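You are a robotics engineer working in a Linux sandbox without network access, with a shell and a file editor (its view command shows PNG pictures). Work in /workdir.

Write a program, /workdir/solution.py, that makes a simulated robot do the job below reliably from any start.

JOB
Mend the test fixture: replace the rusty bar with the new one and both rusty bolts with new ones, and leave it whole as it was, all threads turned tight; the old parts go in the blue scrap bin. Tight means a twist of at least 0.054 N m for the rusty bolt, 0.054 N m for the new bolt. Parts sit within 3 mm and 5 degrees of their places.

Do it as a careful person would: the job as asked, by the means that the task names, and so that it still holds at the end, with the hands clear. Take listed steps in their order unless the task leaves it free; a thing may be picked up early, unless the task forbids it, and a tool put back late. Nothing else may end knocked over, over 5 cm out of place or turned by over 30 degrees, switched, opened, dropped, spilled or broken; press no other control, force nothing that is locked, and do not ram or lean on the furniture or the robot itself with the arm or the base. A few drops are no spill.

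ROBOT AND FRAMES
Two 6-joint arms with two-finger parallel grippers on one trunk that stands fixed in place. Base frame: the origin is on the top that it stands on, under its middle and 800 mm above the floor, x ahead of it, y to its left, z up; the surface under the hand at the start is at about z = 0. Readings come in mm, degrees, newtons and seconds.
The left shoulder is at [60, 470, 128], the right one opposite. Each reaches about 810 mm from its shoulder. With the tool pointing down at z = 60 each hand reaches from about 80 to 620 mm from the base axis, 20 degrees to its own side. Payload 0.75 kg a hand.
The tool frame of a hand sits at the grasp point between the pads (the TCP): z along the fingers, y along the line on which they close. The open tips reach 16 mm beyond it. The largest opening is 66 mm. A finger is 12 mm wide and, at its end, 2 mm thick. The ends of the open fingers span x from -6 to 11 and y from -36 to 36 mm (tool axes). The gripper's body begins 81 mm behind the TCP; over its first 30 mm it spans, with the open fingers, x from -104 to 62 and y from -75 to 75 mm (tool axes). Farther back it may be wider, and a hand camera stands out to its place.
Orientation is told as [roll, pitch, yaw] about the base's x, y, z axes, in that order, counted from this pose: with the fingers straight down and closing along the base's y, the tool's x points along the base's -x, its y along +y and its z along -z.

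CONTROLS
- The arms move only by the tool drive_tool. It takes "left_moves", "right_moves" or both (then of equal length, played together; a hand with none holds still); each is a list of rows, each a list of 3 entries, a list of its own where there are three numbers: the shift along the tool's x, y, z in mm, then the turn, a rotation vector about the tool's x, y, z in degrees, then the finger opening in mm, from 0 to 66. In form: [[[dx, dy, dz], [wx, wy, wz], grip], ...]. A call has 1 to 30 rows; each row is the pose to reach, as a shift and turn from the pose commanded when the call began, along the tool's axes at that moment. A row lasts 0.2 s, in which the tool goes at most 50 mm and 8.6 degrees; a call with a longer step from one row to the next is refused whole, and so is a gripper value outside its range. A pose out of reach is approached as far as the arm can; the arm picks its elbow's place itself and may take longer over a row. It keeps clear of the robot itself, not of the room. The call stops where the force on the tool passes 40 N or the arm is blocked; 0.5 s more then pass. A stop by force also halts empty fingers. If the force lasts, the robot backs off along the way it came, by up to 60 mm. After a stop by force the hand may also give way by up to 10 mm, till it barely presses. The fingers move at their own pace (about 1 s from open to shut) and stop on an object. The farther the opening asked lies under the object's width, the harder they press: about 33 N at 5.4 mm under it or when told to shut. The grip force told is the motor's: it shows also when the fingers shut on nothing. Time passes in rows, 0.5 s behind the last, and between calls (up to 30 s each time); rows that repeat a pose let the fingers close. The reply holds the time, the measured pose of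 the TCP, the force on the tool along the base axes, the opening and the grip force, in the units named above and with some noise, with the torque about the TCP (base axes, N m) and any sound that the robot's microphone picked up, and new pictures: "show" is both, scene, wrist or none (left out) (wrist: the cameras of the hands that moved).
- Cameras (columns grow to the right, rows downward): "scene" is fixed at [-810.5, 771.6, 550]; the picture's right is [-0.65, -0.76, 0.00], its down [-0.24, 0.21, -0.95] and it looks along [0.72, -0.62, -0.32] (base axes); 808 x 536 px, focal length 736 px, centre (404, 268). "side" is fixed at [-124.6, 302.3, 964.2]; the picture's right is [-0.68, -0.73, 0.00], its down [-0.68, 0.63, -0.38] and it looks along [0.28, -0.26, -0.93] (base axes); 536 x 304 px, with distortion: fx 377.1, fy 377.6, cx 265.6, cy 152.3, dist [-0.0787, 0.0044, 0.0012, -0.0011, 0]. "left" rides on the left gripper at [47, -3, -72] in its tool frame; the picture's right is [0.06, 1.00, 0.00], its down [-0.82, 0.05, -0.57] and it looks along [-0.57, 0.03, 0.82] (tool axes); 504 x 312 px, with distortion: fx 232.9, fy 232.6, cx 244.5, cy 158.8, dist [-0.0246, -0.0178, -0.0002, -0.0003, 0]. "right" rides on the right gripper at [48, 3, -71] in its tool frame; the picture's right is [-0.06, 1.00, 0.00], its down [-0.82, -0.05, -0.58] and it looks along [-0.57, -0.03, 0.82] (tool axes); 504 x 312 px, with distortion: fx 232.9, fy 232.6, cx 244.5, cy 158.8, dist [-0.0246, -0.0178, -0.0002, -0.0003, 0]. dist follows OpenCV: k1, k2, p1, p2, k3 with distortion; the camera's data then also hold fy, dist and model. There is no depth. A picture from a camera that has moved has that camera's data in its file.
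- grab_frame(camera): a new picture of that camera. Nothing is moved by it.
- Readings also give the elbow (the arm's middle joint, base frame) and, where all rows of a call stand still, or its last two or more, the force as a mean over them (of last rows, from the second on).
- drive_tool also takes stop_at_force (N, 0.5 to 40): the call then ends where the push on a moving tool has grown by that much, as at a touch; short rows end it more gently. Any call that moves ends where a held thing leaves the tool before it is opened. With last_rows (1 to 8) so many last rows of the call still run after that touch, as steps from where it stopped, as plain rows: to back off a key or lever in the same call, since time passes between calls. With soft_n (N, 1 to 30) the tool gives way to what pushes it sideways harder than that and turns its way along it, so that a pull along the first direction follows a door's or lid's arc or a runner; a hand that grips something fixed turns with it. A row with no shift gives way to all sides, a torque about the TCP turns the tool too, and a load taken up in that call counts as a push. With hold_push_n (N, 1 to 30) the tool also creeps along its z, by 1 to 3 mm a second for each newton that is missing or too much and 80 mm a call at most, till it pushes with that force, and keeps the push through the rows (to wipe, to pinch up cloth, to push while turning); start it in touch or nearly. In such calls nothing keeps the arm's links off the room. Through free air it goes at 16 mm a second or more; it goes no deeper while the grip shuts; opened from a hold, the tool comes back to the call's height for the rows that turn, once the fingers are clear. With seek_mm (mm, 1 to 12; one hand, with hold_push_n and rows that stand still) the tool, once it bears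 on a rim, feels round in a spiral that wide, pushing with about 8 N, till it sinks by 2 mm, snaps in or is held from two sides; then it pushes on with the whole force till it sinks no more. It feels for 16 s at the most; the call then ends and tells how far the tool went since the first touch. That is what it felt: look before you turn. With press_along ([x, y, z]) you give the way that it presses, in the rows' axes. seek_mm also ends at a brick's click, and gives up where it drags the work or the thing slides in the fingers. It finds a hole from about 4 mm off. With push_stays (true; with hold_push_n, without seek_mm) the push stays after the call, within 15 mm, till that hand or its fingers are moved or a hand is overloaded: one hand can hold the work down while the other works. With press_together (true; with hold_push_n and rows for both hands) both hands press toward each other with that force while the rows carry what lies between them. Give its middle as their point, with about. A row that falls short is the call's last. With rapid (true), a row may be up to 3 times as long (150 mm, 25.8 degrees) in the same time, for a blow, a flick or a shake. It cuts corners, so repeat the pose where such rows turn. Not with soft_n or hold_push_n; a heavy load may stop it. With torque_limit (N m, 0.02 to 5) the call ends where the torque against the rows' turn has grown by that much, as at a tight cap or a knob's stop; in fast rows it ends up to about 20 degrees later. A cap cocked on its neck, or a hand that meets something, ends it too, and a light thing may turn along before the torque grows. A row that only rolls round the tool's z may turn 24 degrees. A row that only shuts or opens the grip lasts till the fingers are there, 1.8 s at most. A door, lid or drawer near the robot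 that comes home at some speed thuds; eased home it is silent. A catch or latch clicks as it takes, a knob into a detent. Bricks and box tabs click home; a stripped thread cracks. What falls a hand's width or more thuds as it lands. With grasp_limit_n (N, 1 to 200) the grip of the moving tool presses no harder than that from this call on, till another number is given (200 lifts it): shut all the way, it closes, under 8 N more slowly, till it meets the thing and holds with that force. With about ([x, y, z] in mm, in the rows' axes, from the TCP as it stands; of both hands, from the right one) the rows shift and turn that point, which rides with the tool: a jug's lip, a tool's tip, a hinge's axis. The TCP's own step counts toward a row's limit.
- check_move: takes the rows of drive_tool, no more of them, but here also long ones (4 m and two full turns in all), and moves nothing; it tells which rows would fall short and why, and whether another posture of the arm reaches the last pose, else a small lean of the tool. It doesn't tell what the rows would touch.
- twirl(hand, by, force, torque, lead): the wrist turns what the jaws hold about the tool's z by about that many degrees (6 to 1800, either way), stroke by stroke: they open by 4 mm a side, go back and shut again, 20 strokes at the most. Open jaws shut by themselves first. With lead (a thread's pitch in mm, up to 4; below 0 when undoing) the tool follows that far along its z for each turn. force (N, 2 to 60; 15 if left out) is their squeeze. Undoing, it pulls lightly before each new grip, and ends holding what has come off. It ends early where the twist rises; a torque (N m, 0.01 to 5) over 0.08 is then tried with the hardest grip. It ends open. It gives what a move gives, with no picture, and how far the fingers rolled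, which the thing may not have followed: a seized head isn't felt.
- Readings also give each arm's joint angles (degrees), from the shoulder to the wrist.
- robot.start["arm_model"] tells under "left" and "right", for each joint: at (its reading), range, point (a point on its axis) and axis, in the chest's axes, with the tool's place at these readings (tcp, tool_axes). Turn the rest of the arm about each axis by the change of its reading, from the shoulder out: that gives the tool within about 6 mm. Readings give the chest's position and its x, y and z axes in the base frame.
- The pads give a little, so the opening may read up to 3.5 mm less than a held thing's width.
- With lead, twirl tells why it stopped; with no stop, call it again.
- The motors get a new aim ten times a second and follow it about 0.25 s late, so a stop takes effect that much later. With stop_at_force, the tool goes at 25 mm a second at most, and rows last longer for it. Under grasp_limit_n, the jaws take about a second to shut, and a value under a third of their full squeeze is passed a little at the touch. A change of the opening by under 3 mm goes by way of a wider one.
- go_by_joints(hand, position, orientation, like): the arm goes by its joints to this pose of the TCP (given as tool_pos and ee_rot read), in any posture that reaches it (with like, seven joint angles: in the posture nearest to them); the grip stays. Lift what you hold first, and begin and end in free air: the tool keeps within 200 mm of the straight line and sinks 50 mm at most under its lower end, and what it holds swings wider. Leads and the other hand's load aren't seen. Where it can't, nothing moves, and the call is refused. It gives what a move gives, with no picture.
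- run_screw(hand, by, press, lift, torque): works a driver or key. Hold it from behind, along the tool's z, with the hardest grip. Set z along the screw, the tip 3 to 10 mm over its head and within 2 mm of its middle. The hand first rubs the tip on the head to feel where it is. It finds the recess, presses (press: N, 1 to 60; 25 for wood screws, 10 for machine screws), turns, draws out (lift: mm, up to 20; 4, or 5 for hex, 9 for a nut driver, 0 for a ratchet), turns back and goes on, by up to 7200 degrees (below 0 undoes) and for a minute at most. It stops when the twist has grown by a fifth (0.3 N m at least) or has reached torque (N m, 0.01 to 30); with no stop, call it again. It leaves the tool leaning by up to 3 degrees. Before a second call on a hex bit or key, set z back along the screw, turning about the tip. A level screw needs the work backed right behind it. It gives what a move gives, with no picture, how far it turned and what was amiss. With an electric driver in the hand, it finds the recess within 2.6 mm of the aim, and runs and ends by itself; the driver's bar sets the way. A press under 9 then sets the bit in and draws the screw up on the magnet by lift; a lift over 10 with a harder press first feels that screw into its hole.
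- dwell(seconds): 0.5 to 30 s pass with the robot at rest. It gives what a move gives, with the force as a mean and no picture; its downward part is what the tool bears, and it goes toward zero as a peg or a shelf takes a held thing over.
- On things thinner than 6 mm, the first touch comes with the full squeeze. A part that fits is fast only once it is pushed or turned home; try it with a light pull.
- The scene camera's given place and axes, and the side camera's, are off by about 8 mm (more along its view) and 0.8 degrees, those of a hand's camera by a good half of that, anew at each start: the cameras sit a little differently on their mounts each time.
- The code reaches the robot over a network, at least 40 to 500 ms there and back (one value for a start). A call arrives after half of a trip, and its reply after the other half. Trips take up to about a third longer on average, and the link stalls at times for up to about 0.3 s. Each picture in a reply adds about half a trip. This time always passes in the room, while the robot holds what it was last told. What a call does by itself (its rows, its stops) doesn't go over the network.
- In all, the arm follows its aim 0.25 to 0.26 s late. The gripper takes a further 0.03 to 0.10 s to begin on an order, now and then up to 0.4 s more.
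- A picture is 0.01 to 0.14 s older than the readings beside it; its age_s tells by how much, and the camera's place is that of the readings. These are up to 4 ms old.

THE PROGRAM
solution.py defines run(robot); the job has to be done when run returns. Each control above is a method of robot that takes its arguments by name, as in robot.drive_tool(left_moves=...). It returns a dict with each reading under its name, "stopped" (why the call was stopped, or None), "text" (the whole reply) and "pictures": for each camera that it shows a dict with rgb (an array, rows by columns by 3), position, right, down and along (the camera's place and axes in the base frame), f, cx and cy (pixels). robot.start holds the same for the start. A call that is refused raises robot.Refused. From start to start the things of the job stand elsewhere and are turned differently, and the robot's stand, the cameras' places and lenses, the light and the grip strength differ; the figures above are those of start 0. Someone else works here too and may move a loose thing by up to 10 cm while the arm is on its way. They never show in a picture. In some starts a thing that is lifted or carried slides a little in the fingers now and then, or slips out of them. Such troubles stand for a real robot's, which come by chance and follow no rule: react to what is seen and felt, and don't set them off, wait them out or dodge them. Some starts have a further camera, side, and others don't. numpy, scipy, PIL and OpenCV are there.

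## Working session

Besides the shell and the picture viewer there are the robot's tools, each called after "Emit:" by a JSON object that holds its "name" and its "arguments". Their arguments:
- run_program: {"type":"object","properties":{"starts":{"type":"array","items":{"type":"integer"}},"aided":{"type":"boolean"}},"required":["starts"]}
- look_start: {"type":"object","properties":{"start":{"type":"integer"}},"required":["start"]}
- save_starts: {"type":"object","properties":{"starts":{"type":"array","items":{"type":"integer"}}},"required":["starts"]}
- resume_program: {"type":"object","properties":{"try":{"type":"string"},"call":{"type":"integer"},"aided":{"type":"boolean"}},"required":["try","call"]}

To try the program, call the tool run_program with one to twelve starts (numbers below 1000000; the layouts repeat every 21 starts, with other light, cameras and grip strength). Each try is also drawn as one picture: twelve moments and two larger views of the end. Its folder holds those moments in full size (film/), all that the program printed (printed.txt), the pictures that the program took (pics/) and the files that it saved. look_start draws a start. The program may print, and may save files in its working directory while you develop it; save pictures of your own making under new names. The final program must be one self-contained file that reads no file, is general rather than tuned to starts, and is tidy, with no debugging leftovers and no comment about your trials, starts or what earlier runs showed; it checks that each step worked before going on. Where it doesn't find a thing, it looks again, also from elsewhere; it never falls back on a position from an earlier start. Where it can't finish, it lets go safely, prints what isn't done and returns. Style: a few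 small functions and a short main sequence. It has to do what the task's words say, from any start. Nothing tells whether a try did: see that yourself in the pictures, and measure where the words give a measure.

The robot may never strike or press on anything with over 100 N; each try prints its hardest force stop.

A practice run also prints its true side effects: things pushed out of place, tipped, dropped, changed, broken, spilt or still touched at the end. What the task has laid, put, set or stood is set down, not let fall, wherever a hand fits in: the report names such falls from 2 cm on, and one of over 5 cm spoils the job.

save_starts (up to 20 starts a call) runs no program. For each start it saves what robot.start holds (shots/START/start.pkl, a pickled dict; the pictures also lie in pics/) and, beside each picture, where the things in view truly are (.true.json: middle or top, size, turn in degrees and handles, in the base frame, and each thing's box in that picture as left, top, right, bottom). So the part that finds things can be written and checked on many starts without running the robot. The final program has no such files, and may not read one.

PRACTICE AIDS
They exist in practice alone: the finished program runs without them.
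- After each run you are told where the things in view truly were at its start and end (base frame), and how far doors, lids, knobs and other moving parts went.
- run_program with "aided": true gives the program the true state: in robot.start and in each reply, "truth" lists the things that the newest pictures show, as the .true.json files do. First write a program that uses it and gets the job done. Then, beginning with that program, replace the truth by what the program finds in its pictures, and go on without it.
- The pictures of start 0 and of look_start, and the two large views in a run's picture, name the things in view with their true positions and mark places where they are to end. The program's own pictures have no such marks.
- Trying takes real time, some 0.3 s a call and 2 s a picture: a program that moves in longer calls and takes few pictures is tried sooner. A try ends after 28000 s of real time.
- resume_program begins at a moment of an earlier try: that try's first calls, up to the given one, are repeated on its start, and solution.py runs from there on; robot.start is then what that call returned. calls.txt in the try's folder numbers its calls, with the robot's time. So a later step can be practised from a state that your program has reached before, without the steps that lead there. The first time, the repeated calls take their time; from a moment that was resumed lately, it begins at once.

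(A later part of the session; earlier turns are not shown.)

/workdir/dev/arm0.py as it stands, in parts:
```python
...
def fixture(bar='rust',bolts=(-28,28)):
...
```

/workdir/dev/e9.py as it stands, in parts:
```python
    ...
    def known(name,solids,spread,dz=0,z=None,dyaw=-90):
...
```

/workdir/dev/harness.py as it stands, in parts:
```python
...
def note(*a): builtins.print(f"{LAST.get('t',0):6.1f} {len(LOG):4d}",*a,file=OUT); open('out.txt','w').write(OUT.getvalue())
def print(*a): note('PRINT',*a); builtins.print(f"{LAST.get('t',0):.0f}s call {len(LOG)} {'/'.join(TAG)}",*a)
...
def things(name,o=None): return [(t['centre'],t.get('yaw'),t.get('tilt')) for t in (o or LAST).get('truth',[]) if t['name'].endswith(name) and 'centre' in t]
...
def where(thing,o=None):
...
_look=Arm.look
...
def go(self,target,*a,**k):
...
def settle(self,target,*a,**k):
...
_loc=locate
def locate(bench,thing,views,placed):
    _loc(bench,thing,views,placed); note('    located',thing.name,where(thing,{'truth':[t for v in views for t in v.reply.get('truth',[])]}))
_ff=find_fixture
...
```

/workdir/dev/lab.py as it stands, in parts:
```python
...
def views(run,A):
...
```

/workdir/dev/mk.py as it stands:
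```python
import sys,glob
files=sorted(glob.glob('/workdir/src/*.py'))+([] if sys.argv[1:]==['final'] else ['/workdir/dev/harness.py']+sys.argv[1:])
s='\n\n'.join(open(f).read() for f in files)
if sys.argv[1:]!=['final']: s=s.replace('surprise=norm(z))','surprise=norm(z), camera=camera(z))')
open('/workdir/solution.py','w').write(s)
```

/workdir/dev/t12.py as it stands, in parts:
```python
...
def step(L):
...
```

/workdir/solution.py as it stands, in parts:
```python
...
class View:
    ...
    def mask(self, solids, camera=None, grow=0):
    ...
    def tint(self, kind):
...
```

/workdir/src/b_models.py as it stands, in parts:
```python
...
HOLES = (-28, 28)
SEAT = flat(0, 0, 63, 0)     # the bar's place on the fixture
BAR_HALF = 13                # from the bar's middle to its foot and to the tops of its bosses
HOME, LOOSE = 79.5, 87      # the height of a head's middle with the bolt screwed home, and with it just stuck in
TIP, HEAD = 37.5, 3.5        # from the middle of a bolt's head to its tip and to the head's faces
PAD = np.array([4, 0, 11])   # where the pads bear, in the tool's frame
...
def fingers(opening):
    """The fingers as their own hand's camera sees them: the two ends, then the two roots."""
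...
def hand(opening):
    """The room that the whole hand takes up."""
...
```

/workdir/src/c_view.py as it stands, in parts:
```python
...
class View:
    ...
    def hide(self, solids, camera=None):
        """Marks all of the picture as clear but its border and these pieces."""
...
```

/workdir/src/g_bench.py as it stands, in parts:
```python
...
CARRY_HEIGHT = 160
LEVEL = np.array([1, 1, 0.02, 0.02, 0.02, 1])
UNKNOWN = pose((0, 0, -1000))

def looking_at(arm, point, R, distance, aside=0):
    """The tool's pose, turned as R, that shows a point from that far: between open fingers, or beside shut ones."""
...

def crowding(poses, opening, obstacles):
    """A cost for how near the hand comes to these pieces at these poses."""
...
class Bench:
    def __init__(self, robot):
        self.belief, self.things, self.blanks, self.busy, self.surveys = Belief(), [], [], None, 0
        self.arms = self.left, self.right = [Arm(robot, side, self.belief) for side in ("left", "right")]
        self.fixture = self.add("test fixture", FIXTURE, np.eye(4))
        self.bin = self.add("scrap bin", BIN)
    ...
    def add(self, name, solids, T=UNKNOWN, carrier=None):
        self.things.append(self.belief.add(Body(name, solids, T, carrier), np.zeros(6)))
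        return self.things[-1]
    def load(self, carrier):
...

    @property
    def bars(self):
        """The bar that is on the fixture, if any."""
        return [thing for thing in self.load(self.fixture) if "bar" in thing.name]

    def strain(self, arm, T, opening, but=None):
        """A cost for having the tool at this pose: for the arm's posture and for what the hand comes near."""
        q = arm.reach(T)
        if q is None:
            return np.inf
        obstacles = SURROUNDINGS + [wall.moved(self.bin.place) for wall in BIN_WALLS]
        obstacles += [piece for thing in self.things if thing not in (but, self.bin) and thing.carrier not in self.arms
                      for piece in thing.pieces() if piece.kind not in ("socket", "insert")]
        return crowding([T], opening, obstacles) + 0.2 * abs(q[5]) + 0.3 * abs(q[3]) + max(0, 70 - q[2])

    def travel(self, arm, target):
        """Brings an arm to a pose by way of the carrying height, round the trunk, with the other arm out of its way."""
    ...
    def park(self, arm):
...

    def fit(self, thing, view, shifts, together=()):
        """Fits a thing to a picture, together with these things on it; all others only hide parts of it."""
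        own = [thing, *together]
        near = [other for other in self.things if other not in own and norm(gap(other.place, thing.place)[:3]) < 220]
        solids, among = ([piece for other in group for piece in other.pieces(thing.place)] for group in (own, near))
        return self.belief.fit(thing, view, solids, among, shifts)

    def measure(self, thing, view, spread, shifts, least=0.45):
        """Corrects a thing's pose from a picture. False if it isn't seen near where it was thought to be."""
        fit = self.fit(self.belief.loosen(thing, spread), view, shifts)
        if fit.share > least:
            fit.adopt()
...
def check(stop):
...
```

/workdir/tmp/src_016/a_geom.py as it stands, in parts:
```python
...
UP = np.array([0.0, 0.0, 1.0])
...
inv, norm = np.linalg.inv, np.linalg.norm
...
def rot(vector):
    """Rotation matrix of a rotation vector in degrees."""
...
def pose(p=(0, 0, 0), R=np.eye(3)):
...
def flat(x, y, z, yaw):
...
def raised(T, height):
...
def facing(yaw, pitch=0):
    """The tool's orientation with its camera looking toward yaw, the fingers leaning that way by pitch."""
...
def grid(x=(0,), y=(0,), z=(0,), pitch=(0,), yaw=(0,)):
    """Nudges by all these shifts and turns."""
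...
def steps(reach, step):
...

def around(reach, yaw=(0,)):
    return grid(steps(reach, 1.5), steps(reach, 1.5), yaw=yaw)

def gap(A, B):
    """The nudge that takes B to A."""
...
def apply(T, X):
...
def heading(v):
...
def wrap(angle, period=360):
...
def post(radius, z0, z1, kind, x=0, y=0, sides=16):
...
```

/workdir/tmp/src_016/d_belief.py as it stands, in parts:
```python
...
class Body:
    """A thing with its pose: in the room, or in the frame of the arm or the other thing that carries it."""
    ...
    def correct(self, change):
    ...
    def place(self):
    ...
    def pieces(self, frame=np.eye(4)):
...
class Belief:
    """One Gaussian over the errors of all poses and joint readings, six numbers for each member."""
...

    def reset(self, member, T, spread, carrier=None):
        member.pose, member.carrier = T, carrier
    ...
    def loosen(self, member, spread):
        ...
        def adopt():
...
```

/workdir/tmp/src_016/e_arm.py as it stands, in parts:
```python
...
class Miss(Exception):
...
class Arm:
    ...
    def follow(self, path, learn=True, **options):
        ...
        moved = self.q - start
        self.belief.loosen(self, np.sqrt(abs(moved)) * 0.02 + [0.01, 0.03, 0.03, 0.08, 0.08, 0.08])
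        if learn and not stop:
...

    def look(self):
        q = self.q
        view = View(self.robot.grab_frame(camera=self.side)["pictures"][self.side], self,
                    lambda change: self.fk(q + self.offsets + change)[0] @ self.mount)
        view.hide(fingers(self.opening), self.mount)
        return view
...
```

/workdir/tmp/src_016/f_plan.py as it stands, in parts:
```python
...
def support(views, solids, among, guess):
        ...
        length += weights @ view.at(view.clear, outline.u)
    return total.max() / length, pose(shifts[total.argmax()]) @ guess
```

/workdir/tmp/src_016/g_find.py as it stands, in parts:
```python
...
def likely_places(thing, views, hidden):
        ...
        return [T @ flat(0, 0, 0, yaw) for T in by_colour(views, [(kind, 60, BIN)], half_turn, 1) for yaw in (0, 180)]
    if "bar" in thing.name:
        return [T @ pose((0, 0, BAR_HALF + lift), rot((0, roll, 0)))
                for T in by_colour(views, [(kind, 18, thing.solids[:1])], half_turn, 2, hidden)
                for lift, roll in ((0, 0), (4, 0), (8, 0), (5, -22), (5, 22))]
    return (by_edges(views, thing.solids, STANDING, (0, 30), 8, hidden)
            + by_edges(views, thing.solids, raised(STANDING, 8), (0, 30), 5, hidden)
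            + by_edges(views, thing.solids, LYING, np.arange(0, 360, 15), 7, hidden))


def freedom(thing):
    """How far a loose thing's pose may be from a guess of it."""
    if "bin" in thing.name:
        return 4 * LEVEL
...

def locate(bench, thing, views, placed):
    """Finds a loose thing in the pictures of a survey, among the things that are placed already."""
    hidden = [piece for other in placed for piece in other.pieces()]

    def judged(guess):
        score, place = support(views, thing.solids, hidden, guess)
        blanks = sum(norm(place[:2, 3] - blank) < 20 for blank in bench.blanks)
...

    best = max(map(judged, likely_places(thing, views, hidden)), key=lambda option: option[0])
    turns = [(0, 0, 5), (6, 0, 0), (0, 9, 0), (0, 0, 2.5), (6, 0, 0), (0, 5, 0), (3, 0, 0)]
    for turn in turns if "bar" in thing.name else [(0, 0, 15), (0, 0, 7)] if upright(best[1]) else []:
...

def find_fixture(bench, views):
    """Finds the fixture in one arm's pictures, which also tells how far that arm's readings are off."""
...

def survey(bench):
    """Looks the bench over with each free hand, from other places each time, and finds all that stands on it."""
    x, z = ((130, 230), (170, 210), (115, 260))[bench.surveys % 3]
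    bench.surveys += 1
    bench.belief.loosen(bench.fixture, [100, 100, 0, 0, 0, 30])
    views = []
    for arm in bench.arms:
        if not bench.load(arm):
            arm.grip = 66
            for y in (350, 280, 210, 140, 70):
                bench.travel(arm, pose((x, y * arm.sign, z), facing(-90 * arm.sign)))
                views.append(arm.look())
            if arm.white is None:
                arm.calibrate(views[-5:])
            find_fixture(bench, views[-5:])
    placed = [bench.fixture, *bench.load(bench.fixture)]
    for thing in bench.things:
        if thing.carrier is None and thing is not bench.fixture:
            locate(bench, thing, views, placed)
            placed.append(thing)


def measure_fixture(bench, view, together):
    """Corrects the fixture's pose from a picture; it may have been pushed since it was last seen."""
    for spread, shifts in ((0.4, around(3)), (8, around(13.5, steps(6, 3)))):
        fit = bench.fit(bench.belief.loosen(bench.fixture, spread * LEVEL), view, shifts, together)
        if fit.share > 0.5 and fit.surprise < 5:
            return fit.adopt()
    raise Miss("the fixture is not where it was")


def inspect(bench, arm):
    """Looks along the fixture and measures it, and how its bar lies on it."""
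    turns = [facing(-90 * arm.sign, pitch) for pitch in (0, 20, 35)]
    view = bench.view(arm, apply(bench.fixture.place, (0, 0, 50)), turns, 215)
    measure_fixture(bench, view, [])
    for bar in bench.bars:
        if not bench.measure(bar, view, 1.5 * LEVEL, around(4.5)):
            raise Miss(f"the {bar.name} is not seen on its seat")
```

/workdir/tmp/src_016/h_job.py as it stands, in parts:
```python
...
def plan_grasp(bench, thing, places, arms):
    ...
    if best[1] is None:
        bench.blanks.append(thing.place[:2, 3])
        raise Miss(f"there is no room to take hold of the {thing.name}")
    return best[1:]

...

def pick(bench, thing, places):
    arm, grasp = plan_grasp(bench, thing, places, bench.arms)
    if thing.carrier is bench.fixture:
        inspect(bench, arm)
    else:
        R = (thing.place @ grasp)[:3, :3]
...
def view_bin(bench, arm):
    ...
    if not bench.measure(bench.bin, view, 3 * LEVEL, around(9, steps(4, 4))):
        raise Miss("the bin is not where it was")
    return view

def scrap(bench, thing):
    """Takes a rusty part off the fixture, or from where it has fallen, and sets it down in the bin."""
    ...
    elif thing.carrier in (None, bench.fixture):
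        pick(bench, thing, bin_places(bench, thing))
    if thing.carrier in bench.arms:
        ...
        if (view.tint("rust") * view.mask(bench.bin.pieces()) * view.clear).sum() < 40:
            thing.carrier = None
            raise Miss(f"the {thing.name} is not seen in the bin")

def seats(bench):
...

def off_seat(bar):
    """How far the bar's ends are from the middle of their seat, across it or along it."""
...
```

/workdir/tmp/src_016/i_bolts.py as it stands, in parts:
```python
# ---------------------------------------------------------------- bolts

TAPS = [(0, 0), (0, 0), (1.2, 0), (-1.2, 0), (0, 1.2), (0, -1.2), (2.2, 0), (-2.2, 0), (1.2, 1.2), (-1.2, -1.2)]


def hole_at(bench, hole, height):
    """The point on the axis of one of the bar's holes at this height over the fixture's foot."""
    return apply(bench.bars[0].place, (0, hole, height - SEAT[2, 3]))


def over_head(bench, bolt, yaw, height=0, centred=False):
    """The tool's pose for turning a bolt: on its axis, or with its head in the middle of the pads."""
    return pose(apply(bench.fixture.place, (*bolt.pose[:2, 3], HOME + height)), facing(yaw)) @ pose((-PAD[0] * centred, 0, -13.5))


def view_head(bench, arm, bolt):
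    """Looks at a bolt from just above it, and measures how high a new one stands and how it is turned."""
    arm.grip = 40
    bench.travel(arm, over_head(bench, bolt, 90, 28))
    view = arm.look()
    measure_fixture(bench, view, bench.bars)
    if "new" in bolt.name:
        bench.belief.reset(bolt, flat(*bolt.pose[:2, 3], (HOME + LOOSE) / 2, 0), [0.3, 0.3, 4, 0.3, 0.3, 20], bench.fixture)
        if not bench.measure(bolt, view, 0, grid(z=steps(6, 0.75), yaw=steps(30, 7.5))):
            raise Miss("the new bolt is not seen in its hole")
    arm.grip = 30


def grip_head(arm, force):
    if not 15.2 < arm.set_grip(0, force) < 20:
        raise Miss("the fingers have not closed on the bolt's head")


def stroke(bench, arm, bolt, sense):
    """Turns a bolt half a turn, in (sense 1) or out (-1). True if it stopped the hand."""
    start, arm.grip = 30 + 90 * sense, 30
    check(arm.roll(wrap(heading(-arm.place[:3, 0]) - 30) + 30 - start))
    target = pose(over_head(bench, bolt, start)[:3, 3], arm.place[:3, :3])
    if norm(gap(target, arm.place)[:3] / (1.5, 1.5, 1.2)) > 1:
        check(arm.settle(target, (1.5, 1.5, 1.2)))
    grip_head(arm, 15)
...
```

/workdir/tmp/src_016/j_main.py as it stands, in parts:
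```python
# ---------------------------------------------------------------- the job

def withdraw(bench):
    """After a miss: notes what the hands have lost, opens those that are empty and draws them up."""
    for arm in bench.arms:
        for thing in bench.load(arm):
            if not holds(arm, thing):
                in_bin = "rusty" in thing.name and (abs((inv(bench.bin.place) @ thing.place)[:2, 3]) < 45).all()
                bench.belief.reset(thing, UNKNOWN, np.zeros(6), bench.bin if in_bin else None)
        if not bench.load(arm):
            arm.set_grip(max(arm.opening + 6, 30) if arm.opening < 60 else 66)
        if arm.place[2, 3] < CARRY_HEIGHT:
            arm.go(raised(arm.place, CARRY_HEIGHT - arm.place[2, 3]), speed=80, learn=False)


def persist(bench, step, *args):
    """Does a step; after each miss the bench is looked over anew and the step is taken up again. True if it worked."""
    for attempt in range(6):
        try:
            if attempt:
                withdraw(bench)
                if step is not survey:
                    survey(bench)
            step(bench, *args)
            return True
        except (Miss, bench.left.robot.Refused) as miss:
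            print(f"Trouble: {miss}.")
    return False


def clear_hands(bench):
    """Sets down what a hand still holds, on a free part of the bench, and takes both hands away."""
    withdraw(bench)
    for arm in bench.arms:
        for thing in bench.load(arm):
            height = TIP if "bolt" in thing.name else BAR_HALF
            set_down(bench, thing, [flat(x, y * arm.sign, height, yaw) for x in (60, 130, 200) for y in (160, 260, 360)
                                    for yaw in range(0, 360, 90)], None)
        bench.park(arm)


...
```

```bash
cd /workdir && python - <<'EOF'
import re
def sub(path, old, new, count=1):
    s=open(path).read()
    assert old in s, (path, old)
    open(path,'w').write(s.replace(old,new,count))

# --- geometry / models
sub('src/a_geom.py','''def around(reach, yaw=(0,)):
    return grid(steps(reach, 1.5), steps(reach, 1.5), yaw=yaw)''','''def around(reach, yaw=(0,), z=(0,)):
    return grid(steps(reach, 1.5), steps(reach, 1.5), z, yaw=yaw)''')
sub('src/b_models.py','''BIN = [''','''HEAD_TOP = [post(9.81, HEAD - 0.1, HEAD, "steel", sides=6)]
BIN = [''')

# --- arm
sub('src/e_arm.py','np.sqrt(abs(moved)) * 0.02 + [0.01, 0.03, 0.03, 0.08, 0.08, 0.08]','np.sqrt(abs(moved)) * 0.035 + [0.02, 0.05, 0.05, 0.13, 0.13, 0.13]')
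sub('src/e_arm.py','''    def look(self):
        q = self.q
''','''    def look(self, hidden=()):
        """Takes a picture, in which the fingers and these pieces in the tool's frame are marked as in the way."""
        q = self.q
''')
sub('src/e_arm.py','view.hide(fingers(self.opening), self.mount)','view.hide([*fingers(self.opening), *hidden], self.mount)')

# --- plan
sub('src/f_plan.py','return total.max() / length, pose(shifts[total.argmax()]) @ guess','return total.max() / length, pose(shifts[total.argmax()] * (1, 1, 0)) @ guess')

# --- bench
sub('src/g_bench.py','LEVEL = np.array([1, 1, 0.02, 0.02, 0.02, 1])','LEVEL = np.array([1, 1, 0, 0, 0, 1])')
sub('src/g_bench.py','''        self.belief, self.things, self.blanks, self.busy, self.surveys = Belief(), [], [], None, 0
        self.arms = self.left, self.right = [Arm(robot, side, self.belief) for side in ("left", "right")]
''','''        self.belief, self.things, self.views, self.surveys = Belief(), [], [], 0
        self.blanks, self.shunned = [], []   # places where a thing was sought in vain; poses at which a step failed
        self.arms = self.left, self.right = [Arm(robot, side, self.belief) for side in ("left", "right")]
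        self.busy = self.right               # the arm that is over the middle of the bench
''')
sub('src/g_bench.py','''    @property
    def bars(self):''','''    @property
    def missing(self):
        return [thing for thing in self.load(None) if thing.pose[2, 3] < UNKNOWN[2, 3] / 2]

    def lose(self, thing, why):
        """Gives up what is known of a loose thing's place, and the step with it."""
        self.blanks.append(thing.place[:2, 3])
        self.belief.reset(thing, UNKNOWN)
        raise Miss(why)

    @property
    def bars(self):''')
sub('src/g_bench.py','''        return crowding([T], opening, obstacles) + 0.2 * abs(q[5]) + 0.3 * abs(q[3]) + max(0, 70 - q[2])''',
'''        failures = sum(norm(gap(T, place) / (30, 30, 60, 20, 20, 20)) < 1 for other, place in self.shunned if other is arm)
        return crowding([T], opening, obstacles) + 0.2 * abs(q[5]) + 0.3 * abs(q[3]) + max(0, 70 - q[2]) + 100 * failures''')
sub('src/g_bench.py','''    def fit(self, thing, view, shifts, together=()):
        """Fits a thing to a picture, together with these things on it; all others only hide parts of it."""
        own = [thing, *together]
        near = [other for other in self.things if other not in own and norm(gap(other.place, thing.place)[:3]) < 220]
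        solids, among = ([piece for other in group for piece in other.pieces(thing.place)] for group in (own, near))
        return self.belief.fit(thing, view, solids, among, shifts)

    def measure(self, thing, view, spread, shifts, least=0.45):
        """Corrects a thing's pose from a picture. False if it isn't seen near where it was thought to be."""
        fit = self.fit(self.belief.loosen(thing, spread), view, shifts)
''','''    def fit(self, thing, view, shifts, together=(), only=None):
        """Fits a thing, or only some pieces of it, to a picture, together with these things on it.

        All other things just hide parts of it."""
        own = [thing, *together]
        near = [other for other in self.things if other not in own and norm(gap(other.place, thing.place)[:3]) < 220]
        solids, among = ([piece for other in group for piece in other.pieces(thing.place)] for group in (own, near))
        return self.belief.fit(thing, view, only or solids, among, shifts)

    def measure(self, thing, view, spread, shifts, least=0.45, only=None):
        """Corrects a thing's pose from a picture. False if it isn't seen near where it was thought to be."""
        fit = self.fit(self.belief.loosen(thing, spread), view, shifts, only=only)
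''')
sub('src/d_belief.py','def reset(self, member, T, spread, carrier=None):','def reset(self, member, T, carrier=None, spread=0):')
sub('src/g_bench.py','self.belief.add(Body(name, solids, T, carrier), np.zeros(6))','self.belief.add(Body(name, solids, T, carrier), 0)')

# --- find
s=open('src/g_find.py').read()
a=s.index('    turns = [(0, 0, 5), (6, 0, 0)'); b=s.index('def find_fixture')
s=s[:a]+'''    if "bar" in thing.name:
        turns = [(0, 0, 5), (6, 0, 0), (0, 9, 0), (0, 0, 2.5), (6, 0, 0), (0, 5, 0), (3, 0, 0)]
    else:
        turns = [best[1][2, :3] * angle for angle in ((15, 7) if "bolt" in thing.name else (3,))]
    for turn in turns:
        options = [judged(best[1] @ pose(R=rot(np.multiply(turn, way)))) for way in (-1, 1)]
        best = max([best, *options], key=lambda option: option[0])
    thing.pose = best[1]
    bench.belief.reset(thing, thing.pose, None, freedom(thing))


'''+s[b:]
a=s.index('def survey')
s=s[:a]+'''def survey(bench):
    """Looks the bench over with each hand, from other places each time, and finds the fixture and all that is missing."""
    x, z = ((130, 230), (170, 210), (115, 260))[bench.surveys % 3]
    bench.surveys += 1
    bench.belief.loosen(bench.fixture, [100, 100, 0, 0, 0, 30])
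    bench.views = []
    for arm in bench.arms:
        held = [piece for thing in bench.load(arm) for piece in thing.pieces(arm.place)]
        arm.grip = 0 if held else 66
        for y in (350, 280, 210, 140, 70):
            bench.travel(arm, pose((x, y * arm.sign, z), facing(-90 * arm.sign)))
            bench.views.append(arm.look(held))
        if arm.white is None:
            arm.calibrate(bench.views[-5:])
        if not held:
            find_fixture(bench, bench.views[-5:])
    for thing in bench.missing:
        locate(bench, thing)


def measure_fixture(bench, view, together):
    """Corrects the fixture's pose from a picture that shows enough of it; it may have been pushed since it was seen."""
    for spread, shifts in ((0.7, around(3, z=(-3, 0, 3))), (8, around(13.5, steps(6, 3)))):
        fit = bench.fit(bench.belief.loosen(bench.fixture, spread * LEVEL), view, shifts, together)
        if fit.length < 60:
            return None
        if fit.share > 0.5 and (fit.surprise < 5 or spread > 1):
            return fit.adopt()
    raise Miss("the fixture is not where it was")


def inspect(bench, arm, together):
    """Looks along the fixture and measures it. Gives the picture."""
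    turns = [facing(-90 * arm.sign, pitch) for pitch in (0, 20, 35)]
    view = bench.view(arm, apply(bench.fixture.place, (0, 0, 50)), turns, 215)
    measure_fixture(bench, view, together)
    return view
'''
s=s.replace('''def locate(bench, thing, views, placed):
    """Finds a loose thing in the pictures of a survey, among the things that are placed already."""
    hidden = [piece for other in placed for piece in other.pieces()]
''','''def locate(bench, thing):
    """Finds a loose thing in the pictures of the last survey, among the things whose places are known."""
    hidden = [piece for other in bench.things if other.carrier not in bench.arms and other.place[2, 3] > -50
              for piece in other.pieces()]
''').replace('support(views, thing.solids, hidden, guess)','support(bench.views, thing.solids, hidden, guess)').replace('likely_places(thing, views, hidden)), key','likely_places(thing, bench.views, hidden)), key')
open('src/g_find.py','w').write(s)
EOF
grep -n "reset(" src/*.py
```

```text
src/d_belief.py:41:    def reset(self, member, T, carrier=None, spread=0):
src/g_bench.py:52:        self.belief.reset(thing, UNKNOWN)
src/g_find.py:54:    bench.belief.reset(thing, thing.pose, None, freedom(thing))
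src/h_job.py:56:    bench.belief.reset(thing, nudge(held, np.r_[0, -held[1, 3], 0, 0, 0, 0]), [1.5, 0.3, 1.5, 1, 3, 1.5], arm)
src/h_job.py:93:    bench.belief.reset(thing, T, np.zeros(6), carrier)
src/i_bolts.py:23:        bench.belief.reset(bolt, flat(*bolt.pose[:2, 3], (HOME + LOOSE) / 2, 0), [0.3, 0.3, 4, 0.3, 0.3, 20], bench.fixture)
src/j_main.py:9:                bench.belief.reset(thing, UNKNOWN, np.zeros(6), bench.bin if in_bin else None)
```

```bash
cd /workdir && python - <<'EOF'
def sub(path, old, new, count=1):
    s=open(path).read()
    assert old in s, (path, old)
    open(path,'w').write(s.replace(old,new,count))

sub('src/g_bench.py','''    @property
    def missing(self):
        return [thing for thing in self.load(None) if thing.pose[2, 3] < UNKNOWN[2, 3] / 2]
''','''    @property
    def missing(self):
        return [thing for thing in self.load(None) if not known(thing)]
''')
sub('src/g_bench.py','''def looking_at(''','''def known(thing):
    return thing.place[2, 3] > UNKNOWN[2, 3] / 2


def looking_at(''')
sub('src/g_find.py','''    hidden = [piece for other in bench.things if other.carrier not in bench.arms and other.place[2, 3] > -50
              for piece in other.pieces()]
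''','''    hidden = [piece for other in bench.things if known(other) and other.carrier not in bench.arms for piece in other.pieces()]
''')

s=open('src/h_job.py').read()
s=s.replace('''        bench.blanks.append(thing.place[:2, 3])
        raise Miss(f"there is no room to take hold of the {thing.name}")
''','''        bench.lose(thing, f"there is no room to take hold of the {thing.name}")
''').replace('''        bench.blanks.append(thing.place[:2, 3])
        raise Miss(f"the {thing.name} is not where it was seen")
''','''        bench.lose(thing, f"the {thing.name} is not where it was seen")
''').replace('''        raise Miss("the bin is not where it was")''','''        bench.lose(bench.bin, "the bin is not where it was")''')
s=s.replace('0, 0, 0, 0]), [1.5, 0.3, 1.5, 1, 3, 1.5], arm)','0, 0, 0, 0]), arm, [1.5, 0.3, 1.5, 1, 3, 1.5])')
s=s.replace('bench.belief.reset(thing, T, np.zeros(6), carrier)','bench.belief.reset(thing, T, carrier)')
s=s.replace('''def pick(bench, thing, places):
    arm, grasp = plan_grasp(bench, thing, places, bench.arms)
    if thing.carrier is bench.fixture:
        inspect(bench, arm)
''','''def pick(bench, thing, places, arms):
    arm, grasp = plan_grasp(bench, thing, places, arms)
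    if thing.carrier is bench.fixture:
        inspect(bench, arm, bench.bars)
''')
s=s.replace('pick(bench, thing, bin_places(bench, thing))','pick(bench, thing, bin_places(bench, thing), bench.arms)')
s=s.replace('''            thing.carrier = None
            raise Miss(f"the {thing.name} is not seen in the bin")''','''            bench.belief.reset(thing, UNKNOWN)
            raise Miss(f"the {thing.name} is not seen in the bin")''')
a=s.index('def off_seat')
s=s[:a]+'''def lay_bar(bench, bar, aim):
    """Lays the held bar down on its seat, aiming that far aside."""
    arm = bar.carrier
    way = best_place(bench, arm, bar, bar.pose, seats(bench))[1]

    def tool(height):
        return pose(aim) @ raised(seats(bench)[way], height) @ inv(bar.pose)

    bench.travel(arm, pose((35, 0, 0)) @ tool(25))
    view = arm.look()
    measure_held(bench, bar, view)
    measure_fixture(bench, view, [])
    check(arm.go(tool(14), speed=60))
    measure_held(bench, bar, arm.look())
    check(arm.settle(tool(7), (0.7, 0.7, 2), 40))
    check(arm.go(tool(-2), speed=20, learn=False))
    let_go(bench, bar, 12, bench.fixture, SEAT)


def foot_of(bench, bar, arms):
    """Looks at the bar on the fixture from both ends. Gives the corners of its foot, counted from the seat's middle."""
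    bench.belief.loosen(bar, [2, 2, 1.5, 2, 6, 2])
    for arm in arms:
        if not bench.measure(bar, inspect(bench, arm, []), 0, grid(steps(4.5, 1.5), steps(4.5, 1.5), (0, 2), steps(10, 10))):
            bench.lose(bar, "the new bar is not seen on the fixture")
    return apply(inv(SEAT) @ bar.pose, grid((-13, 13), (-42, 42), (-BAR_HALF,))[:, :3]) + (0, 0, BAR_HALF)


def fit_bar(bench, bar):
    """Lays the new bar on its seat, and again until it is seen to lie flat between the lips."""
    arms, aim = bench.arms, np.zeros(3)
    for _ in range(5):
        if bar.carrier not in bench.arms:
            pick(bench, bar, seats(bench), arms)
        arms = [bar.carrier]
        lay_bar(bench, bar, aim)
        foot = foot_of(bench, bar, sorted(bench.arms, key=lambda arm: arm not in arms))
        if foot[:, 2].max() < 2.2 and abs(foot.mean(0)).max() < 2.5:
            return bench.belief.reset(bar, SEAT, bench.fixture, LEVEL)
        aim -= 0.7 * foot.mean(0) * (1, 1, 0)
    raise Miss("the new bar does not lie on its seat")
'''
open('src/h_job.py','w').write(s)

open('src/i_bolts.py','w').write('''# ---------------------------------------------------------------- bolts

TAPS = [(0, 0), (0, 0), (1.2, 0), (-1.2, 0), (0, 1.2), (0, -1.2), (2.2, 0), (-2.2, 0), (1.2, 1.2), (-1.2, -1.2)]


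def over_head(bench, bolt, yaw, height=0, centred=False):
    """The tool's pose for turning a bolt: on its axis, or with its head in the middle of the pads."""
    head = apply(bench.fixture.place, (*bolt.pose[:2, 3], HOME + height))
    return pose(head, facing(yaw)) @ pose((-PAD[0] * centred, 0, -13.5))


def view_head(bench, arm, bolt):
    """Looks at a bolt from just above it, and measures how high a new one stands and how it is turned."""
    arm.grip = 40
    bench.travel(arm, over_head(bench, bolt, 90, 28))
    view = arm.look()
    measure_fixture(bench, view, bench.bars)
    if "new" in bolt.name:
        bench.belief.reset(bolt, flat(*bolt.pose[:2, 3], (HOME + LOOSE) / 2, 0), bench.fixture, [0.3, 0.3, 4, 0.3, 0.3, 20])
        if not bench.measure(bolt, view, 0, grid(z=steps(6, 0.75), yaw=steps(30, 7.5)), 0.25, HEAD_TOP):
            raise Miss("the new bolt is not seen in its hole")
    arm.grip = 30


def grip_head(arm, force):
    if not 15.2 < arm.set_grip(0, force) < 20:
        raise Miss("the fingers have not closed on the bolt's head")


def feel_head(bench, arm, bolt):
    """Fingers shut on a head have it midway between them; this corrects the fixture's place."""
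    across = arm.place[:3, 1] * (1, 1, 0)
    off = gap(arm.place @ pose((0, 0, 13.5)), over_head(bench, bolt, 0))[:3] @ across
    bench.fixture.correct(np.r_[across * off, 0, 0, 0])


def stroke(bench, arm, bolt, sense):
    """Turns a bolt half a turn, in (sense 1) or out (-1). True if it stopped the hand."""
    start, arm.grip = 30 + 90 * sense, 30
    check(arm.roll(wrap(heading(-arm.place[:3, 0]) - 30) + 30 - start))
    target = pose(over_head(bench, bolt, start)[:3, 3], arm.place[:3, :3])
    if norm(gap(target, arm.place)[:3] / (1.5, 1.5, 1.2)) > 1:
        check(arm.settle(target, (1.5, 1.5, 1.2)))
    grip_head(arm, 15)
    stop = arm.roll(180 * sense, torque_limit=0.1 if sense > 0 else 0.4)
    if "torque" not in stop and "held thing" not in stop:
        check(stop)
    return "torque" in stop


def wrench(bench, arm, bolt, start, turn, torque):
    """Turns a bolt slowly, with its head in the middle of the pads. True if that torque stopped the hand."""
    check(arm.settle(over_head(bench, bolt, start, centred=True)))
    grip_head(arm, 20)
    feel_head(bench, arm, bolt)
    stop = arm.go(over_head(bench, bolt, start + turn, centred=True), speed=2, learn=False, torque_limit=torque)
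    if not stop:
        feel_head(bench, arm, bolt)
    elif "torque" not in stop:
        check(stop)
    arm.set_grip(30)
    return bool(stop)


def comes_out(bench, arm, bolt):
    """Pulls lightly at a bolt while undoing it a little more. True if it follows."""
    arm.set_grip(30)
    check(arm.settle(over_head(bench, bolt, 60, 5, True), 1.3))
    grip_head(arm, 12)
    target = over_head(bench, bolt, 90, 13, True)
    if arm.go(target, speed=10, learn=False) or gap(target, arm.place)[2] > 3.5 or not holds(arm, bolt):
        arm.set_grip(30)
        check(arm.go(over_head(bench, bolt, 90)))
        return False
    return True


def unscrew(bench, bolt):
    arm = bench.right
    inspect(bench, arm, bench.bars)
    for strokes in (11, 3, 4):
        view_head(bench, arm, bolt)
        wrench(bench, arm, bolt, 30, 90, 0.6)
        for _ in range(strokes):
            stroke(bench, arm, bolt, -1)
        if comes_out(bench, arm, bolt):
            return take(bench, arm, bolt, pose(PAD, facing(0).T), 50)
    raise Miss("the rusty bolt does not come out")


def over_hole(bench, hole):
    """The poses of a bolt that stands with its tip at the top of one of the new bar's holes."""
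    top = apply(bench.new_bar.place, (0, hole, BAR_HALF))
    return [pose(top + UP * TIP, rot((0, 0, yaw))) for yaw in range(0, 360, 30)]


def sight_hole(bench, bolt):
    """Measures a held bolt, the fixture and the bar in one picture."""
    view = bolt.carrier.look()
    measure_held(bench, bolt, view)
    measure_fixture(bench, view, bench.bars)
    bench.measure(bench.new_bar, view, 0.3 * LEVEL, around(1.5))


def find_hole(bench, bolt, tool):
    """Taps a held bolt down on a hole, looking anew each time, till its tip goes in. Gives the tap that did it."""
    arm = bolt.carrier
    for tap in TAPS:
        check(arm.go(tool(7), speed=60))
        sight_hole(bench, bolt)
        aside = pose(rot((0, 0, heading(-arm.place[:3, 0]))) @ (*tap, 0))
        check(arm.settle(aside @ tool(3), (0.7, 0.7, 2)))
        check(arm.go(aside @ tool(-5), speed=15, learn=False))
        if gap(arm.place, tool(-5))[2] < 2.5:
            return aside
        check(arm.go(raised(arm.place, 6), learn=False))
        bench.belief.loosen(bolt, [0, 0, 0, 0.5, 2.5, 0.5])
    raise Miss("the new bolt does not go into its hole")


def insert(bench, bolt, hole):
    """Picks a new bolt up and sticks it through the bar, down to the mouth of the thread."""
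    if bolt.carrier is None:
        pick(bench, bolt, over_hole(bench, hole), bench.arms)
    if bolt.carrier in bench.arms:
        arm = bolt.carrier
        measure_held(bench, bolt, arm.look())
        way = best_place(bench, arm, bolt, bolt.pose, over_hole(bench, hole))[1]

        def tool(height):
            return raised(over_hole(bench, hole)[way], height) @ inv(bolt.pose)

        bench.travel(arm, tool(16))
        sight_hole(bench, bolt)
        aside = find_hole(bench, bolt, tool)
        bench.belief.reset(bench.new_bar, SEAT, bench.fixture, 0.7 * LEVEL)
        check(arm.go(aside @ tool(-24), speed=25, learn=False))
        let_go(bench, bolt, 12, bench.fixture, flat(0, hole, LOOSE, 0))


def tighten(bench, arm, bolt):
    """Turns a bolt on by its flats. True if it stops the hand and is then seen to be down and to have stood still."""
    flats = heading(bolt.place[:3, 0])
    if not wrench(bench, arm, bolt, 105 + wrap(flats - 105, 60), -80, 0.13):
        return False
    view_head(bench, arm, bolt)
    return bolt.pose[2, 3] < HOME + 3 and abs(wrap(heading(bolt.place[:3, 0]) - flats, 60)) < 10


def screw(bench, bolt):
    arm = bench.right
    inspect(bench, arm, bench.bars)
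    for _ in range(6):
        view_head(bench, arm, bolt)
        if tighten(bench, arm, bolt):
            return
        any(stroke(bench, arm, bolt, 1) for _ in range(13))
        arm.set_grip(30)
        check(arm.go(raised(arm.place, 20), learn=False))
    raise Miss("the new bolt does not get tight")
''')

open('src/j_main.py','w').write('''# ---------------------------------------------------------------- the job

def withdraw(bench):
    """After a miss: notes what the hands have lost, opens those that are empty and draws them up."""
    for arm in bench.arms:
        for thing in bench.load(arm):
            if not holds(arm, thing):
                in_bin = "rusty" in thing.name and (abs((inv(bench.bin.place) @ thing.place)[:2, 3]) < 45).all()
                bench.belief.reset(thing, UNKNOWN, bench.bin if in_bin else None)
        if not bench.load(arm):
            arm.set_grip(max(arm.opening + 6, 30) if arm.opening < 60 else 66)
        if arm.place[2, 3] < CARRY_HEIGHT:
            arm.go(raised(arm.place, CARRY_HEIGHT - arm.place[2, 3]), speed=80, learn=False)


def persist(bench, step, *args):
    """Does a step, and after each miss takes it up again, if need be with a new look over the bench. True if it worked."""
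    for attempt in range(7):
        try:
            if attempt:
                withdraw(bench)
            if step is not survey and (attempt > 1 or bench.missing):
                survey(bench)
            step(bench, *args)
            return True
        except (Miss, bench.left.robot.Refused) as miss:
            print(f"Trouble: {miss}.")
            bench.shunned.append((bench.busy, bench.busy and bench.busy.place))
    return False


def free_places(bench, arm, thing):
    """Places on an arm's side of the bench around which the last survey showed no edges."""
    clutter = cv2.blur(from_above(bench.views, 0, oriented_edges).max(0), (50, 50))
    near = (abs(CELLS - (130, 260 * arm.sign)) < (80, 130)).all(-1)
    height = TIP if "bolt" in thing.name else BAR_HALF
    return [T @ flat(0, 0, height, yaw) for T in peaks([near - clutter], (0,), 3, 60) for yaw in range(0, 360, 60)]


def clear_hands(bench):
    """Sets down what a hand still holds and takes both hands away."""
    withdraw(bench)
    for arm in sorted(bench.arms, key=lambda arm: arm is not bench.busy):
        for thing in bench.load(arm):
            set_down(bench, thing, free_places(bench, arm, thing), None)
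        bench.park(arm)


def run(robot):
    bench = Bench(robot)
    job = [("finding the parts", survey)]
    job += [(f"scrapping rusty bolt {k}", scrap, bolt) for k, bolt in enumerate(bench.old_bolts, 1)]
    job += [("scrapping the rusty bar", scrap, bench.old_bar), ("fitting the new bar", fit_bar, bench.new_bar)]
    job += [(f"putting in new bolt {k}", insert, *pair) for k, pair in enumerate(zip(bench.new_bolts, HOLES), 1)]
    job += [(f"tightening new bolt {k}", screw, bolt) for k, bolt in enumerate(bench.new_bolts, 1)]
    while job and persist(bench, *job[0][1:]):
        job.pop(0)
    try:
        clear_hands(bench)
    except (Miss, robot.Refused) as miss:
        print(f"The hands could not be cleared: {miss}.")
    print("Not done: " + ", ".join(name for name, *_ in job) + "." if job else "The fixture is mended.")
''')

sub('dev/harness.py','''def locate(bench,thing,views,placed):
    _loc(bench,thing,views,placed); note('    located',thing.name,where(thing,{'truth':[t for v in views for t in v.reply.get('truth',[])]}))''',
'''def locate(bench,thing):
    _loc(bench,thing); note('    located',thing.name,where(thing,{'truth':[t for v in bench.views for t in v.reply.get('truth',[])]}))
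_feel=feel_head
def feel_head(bench,arm,bolt):
    p=bench.fixture.place[:3,3].copy(); _feel(bench,arm,bolt); note('    feel',(bench.fixture.place[:3,3]-p)[:2].round(1),arm.opening)
_foot=foot_of
def foot_of(bench,bar,arms):
    f=_foot(bench,bar,arms); note('    foot',f.mean(0).round(1),f[:,2].round(1),things('new bar'),things('test fixture')); return f''')
sub('dev/harness.py','''def look(self):
    v=_look(self);''','''def look(self,*a):
    v=_look(self,*a);''')
EOF
grep -n "def lose" -A6 src/g_bench.py
```

```text
53:    def lose(self, thing, why):
54-        """Gives up what is known of a loose thing's place, and the step with it."""
55-        self.blanks.append(thing.place[:2, 3])
56-        self.belief.reset(thing, UNKNOWN)
57-        raise Miss(why)
58-
59-    @property
```

```bash
cd /workdir && python - <<'EOF'
def sub(path, old, new, count=1):
    s=open(path).read()
    assert old in s, (path, old)
    open(path,'w').write(s.replace(old,new,count))
sub('src/h_job.py','''            bench.lose(bar, "the new bar is not seen on the fixture")''','''            raise Miss("the new bar is not seen on the fixture")''')
sub('src/g_bench.py','''        """Gives up what is known of a loose thing's place, and the step with it."""
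        self.blanks.append(thing.place[:2, 3])
        self.belief.reset(thing, UNKNOWN)
''','''        """Gives a step up, and with it what is known of a loose thing's place."""
        if thing.carrier is None:
            self.blanks.append(thing.place[:2, 3])
            self.belief.reset(thing, UNKNOWN)
''')
sub('src/h_job.py','''        view = arm.look()
        if (view.tint("rust") * view.mask(bench.bin.pieces()) * view.clear).sum() < 40:
''','''        if not (rust_in_bin(bench, arm.look()) or rust_in_bin(bench, view_bin(bench, arm))):
''')
sub('src/h_job.py','''def scrap(''','''def rust_in_bin(bench, view):
    return (view.tint("rust") * view.mask(bench.bin.pieces()) * view.clear).sum() > 40


def scrap(''')
EOF
python dev/mk.py && python -c "
import ast;ast.parse(open('solution.py').read())
import solution" && cat > dev/undef.py <<'EOF'
"""crude check for undefined / unused global names in the final build"""
import ast,builtins,glob,symtable
s='\n\n'.join(open(f).read() for f in sorted(glob.glob('/workdir/src/*.py')))
top=symtable.symtable(s,'x','exec'); defined={x.get_name() for x in top.get_symbols() if x.is_assigned() or x.is_imported() or x.is_namespace()}
used=set()
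def walk(t):
    for x in t.get_symbols():
        if x.is_referenced() and (x.is_global() or t is top): used.add(x.get_name())
        if t is not top and t.get_type()=='function' and x.is_local() and not x.is_referenced() and not x.get_name().startswith(('_','.')) and x.get_name()!='self' and not any(x.get_name() in [y.get_name() for y in c.get_symbols()] for c in t.get_children()): print('unused local',t.get_name(),x.get_name())
    for c in t.get_children(): walk(c)
walk(top); print('undefined',used-defined-set(dir(builtins))); print('unused',defined-used); print('longest',max(map(len,s.split('\n'))),'lines',s.count('\n'))
EOF
python dev/undef.py
```

```text
unused local block bevel
unused local block half
unused local block middle
unused local post radius
unused local post z0
unused local post z1
unused local post x
unused local post y
unused local both_fingers opening
unused local first_hit offset
unused local pieces T
unused local by_colour score
unused local oriented_edges dx
unused local oriented_edges dy
unused local __init__ robot
unused local load carrier
unused local strain but
unused local travel far
unused local view point
unused local view distance
unused local locate turn
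unused local best_place bench
unused local best_place arm
unused local best_place thing
unused local best_place held
unused local bin_places x
unused local seats bench
unused local over_hole top
unused local free_places height
undefined set()
unused {'run', 'ndimage'}
longest 133 lines 1393
```

```bash
cd /workdir && sed -i '/^from scipy import ndimage/d' src/a_geom.py && sed -i '/unused local/d' dev/undef.py && python dev/mk.py && cp -r src tmp/src_018
```

```text
(no output)
```

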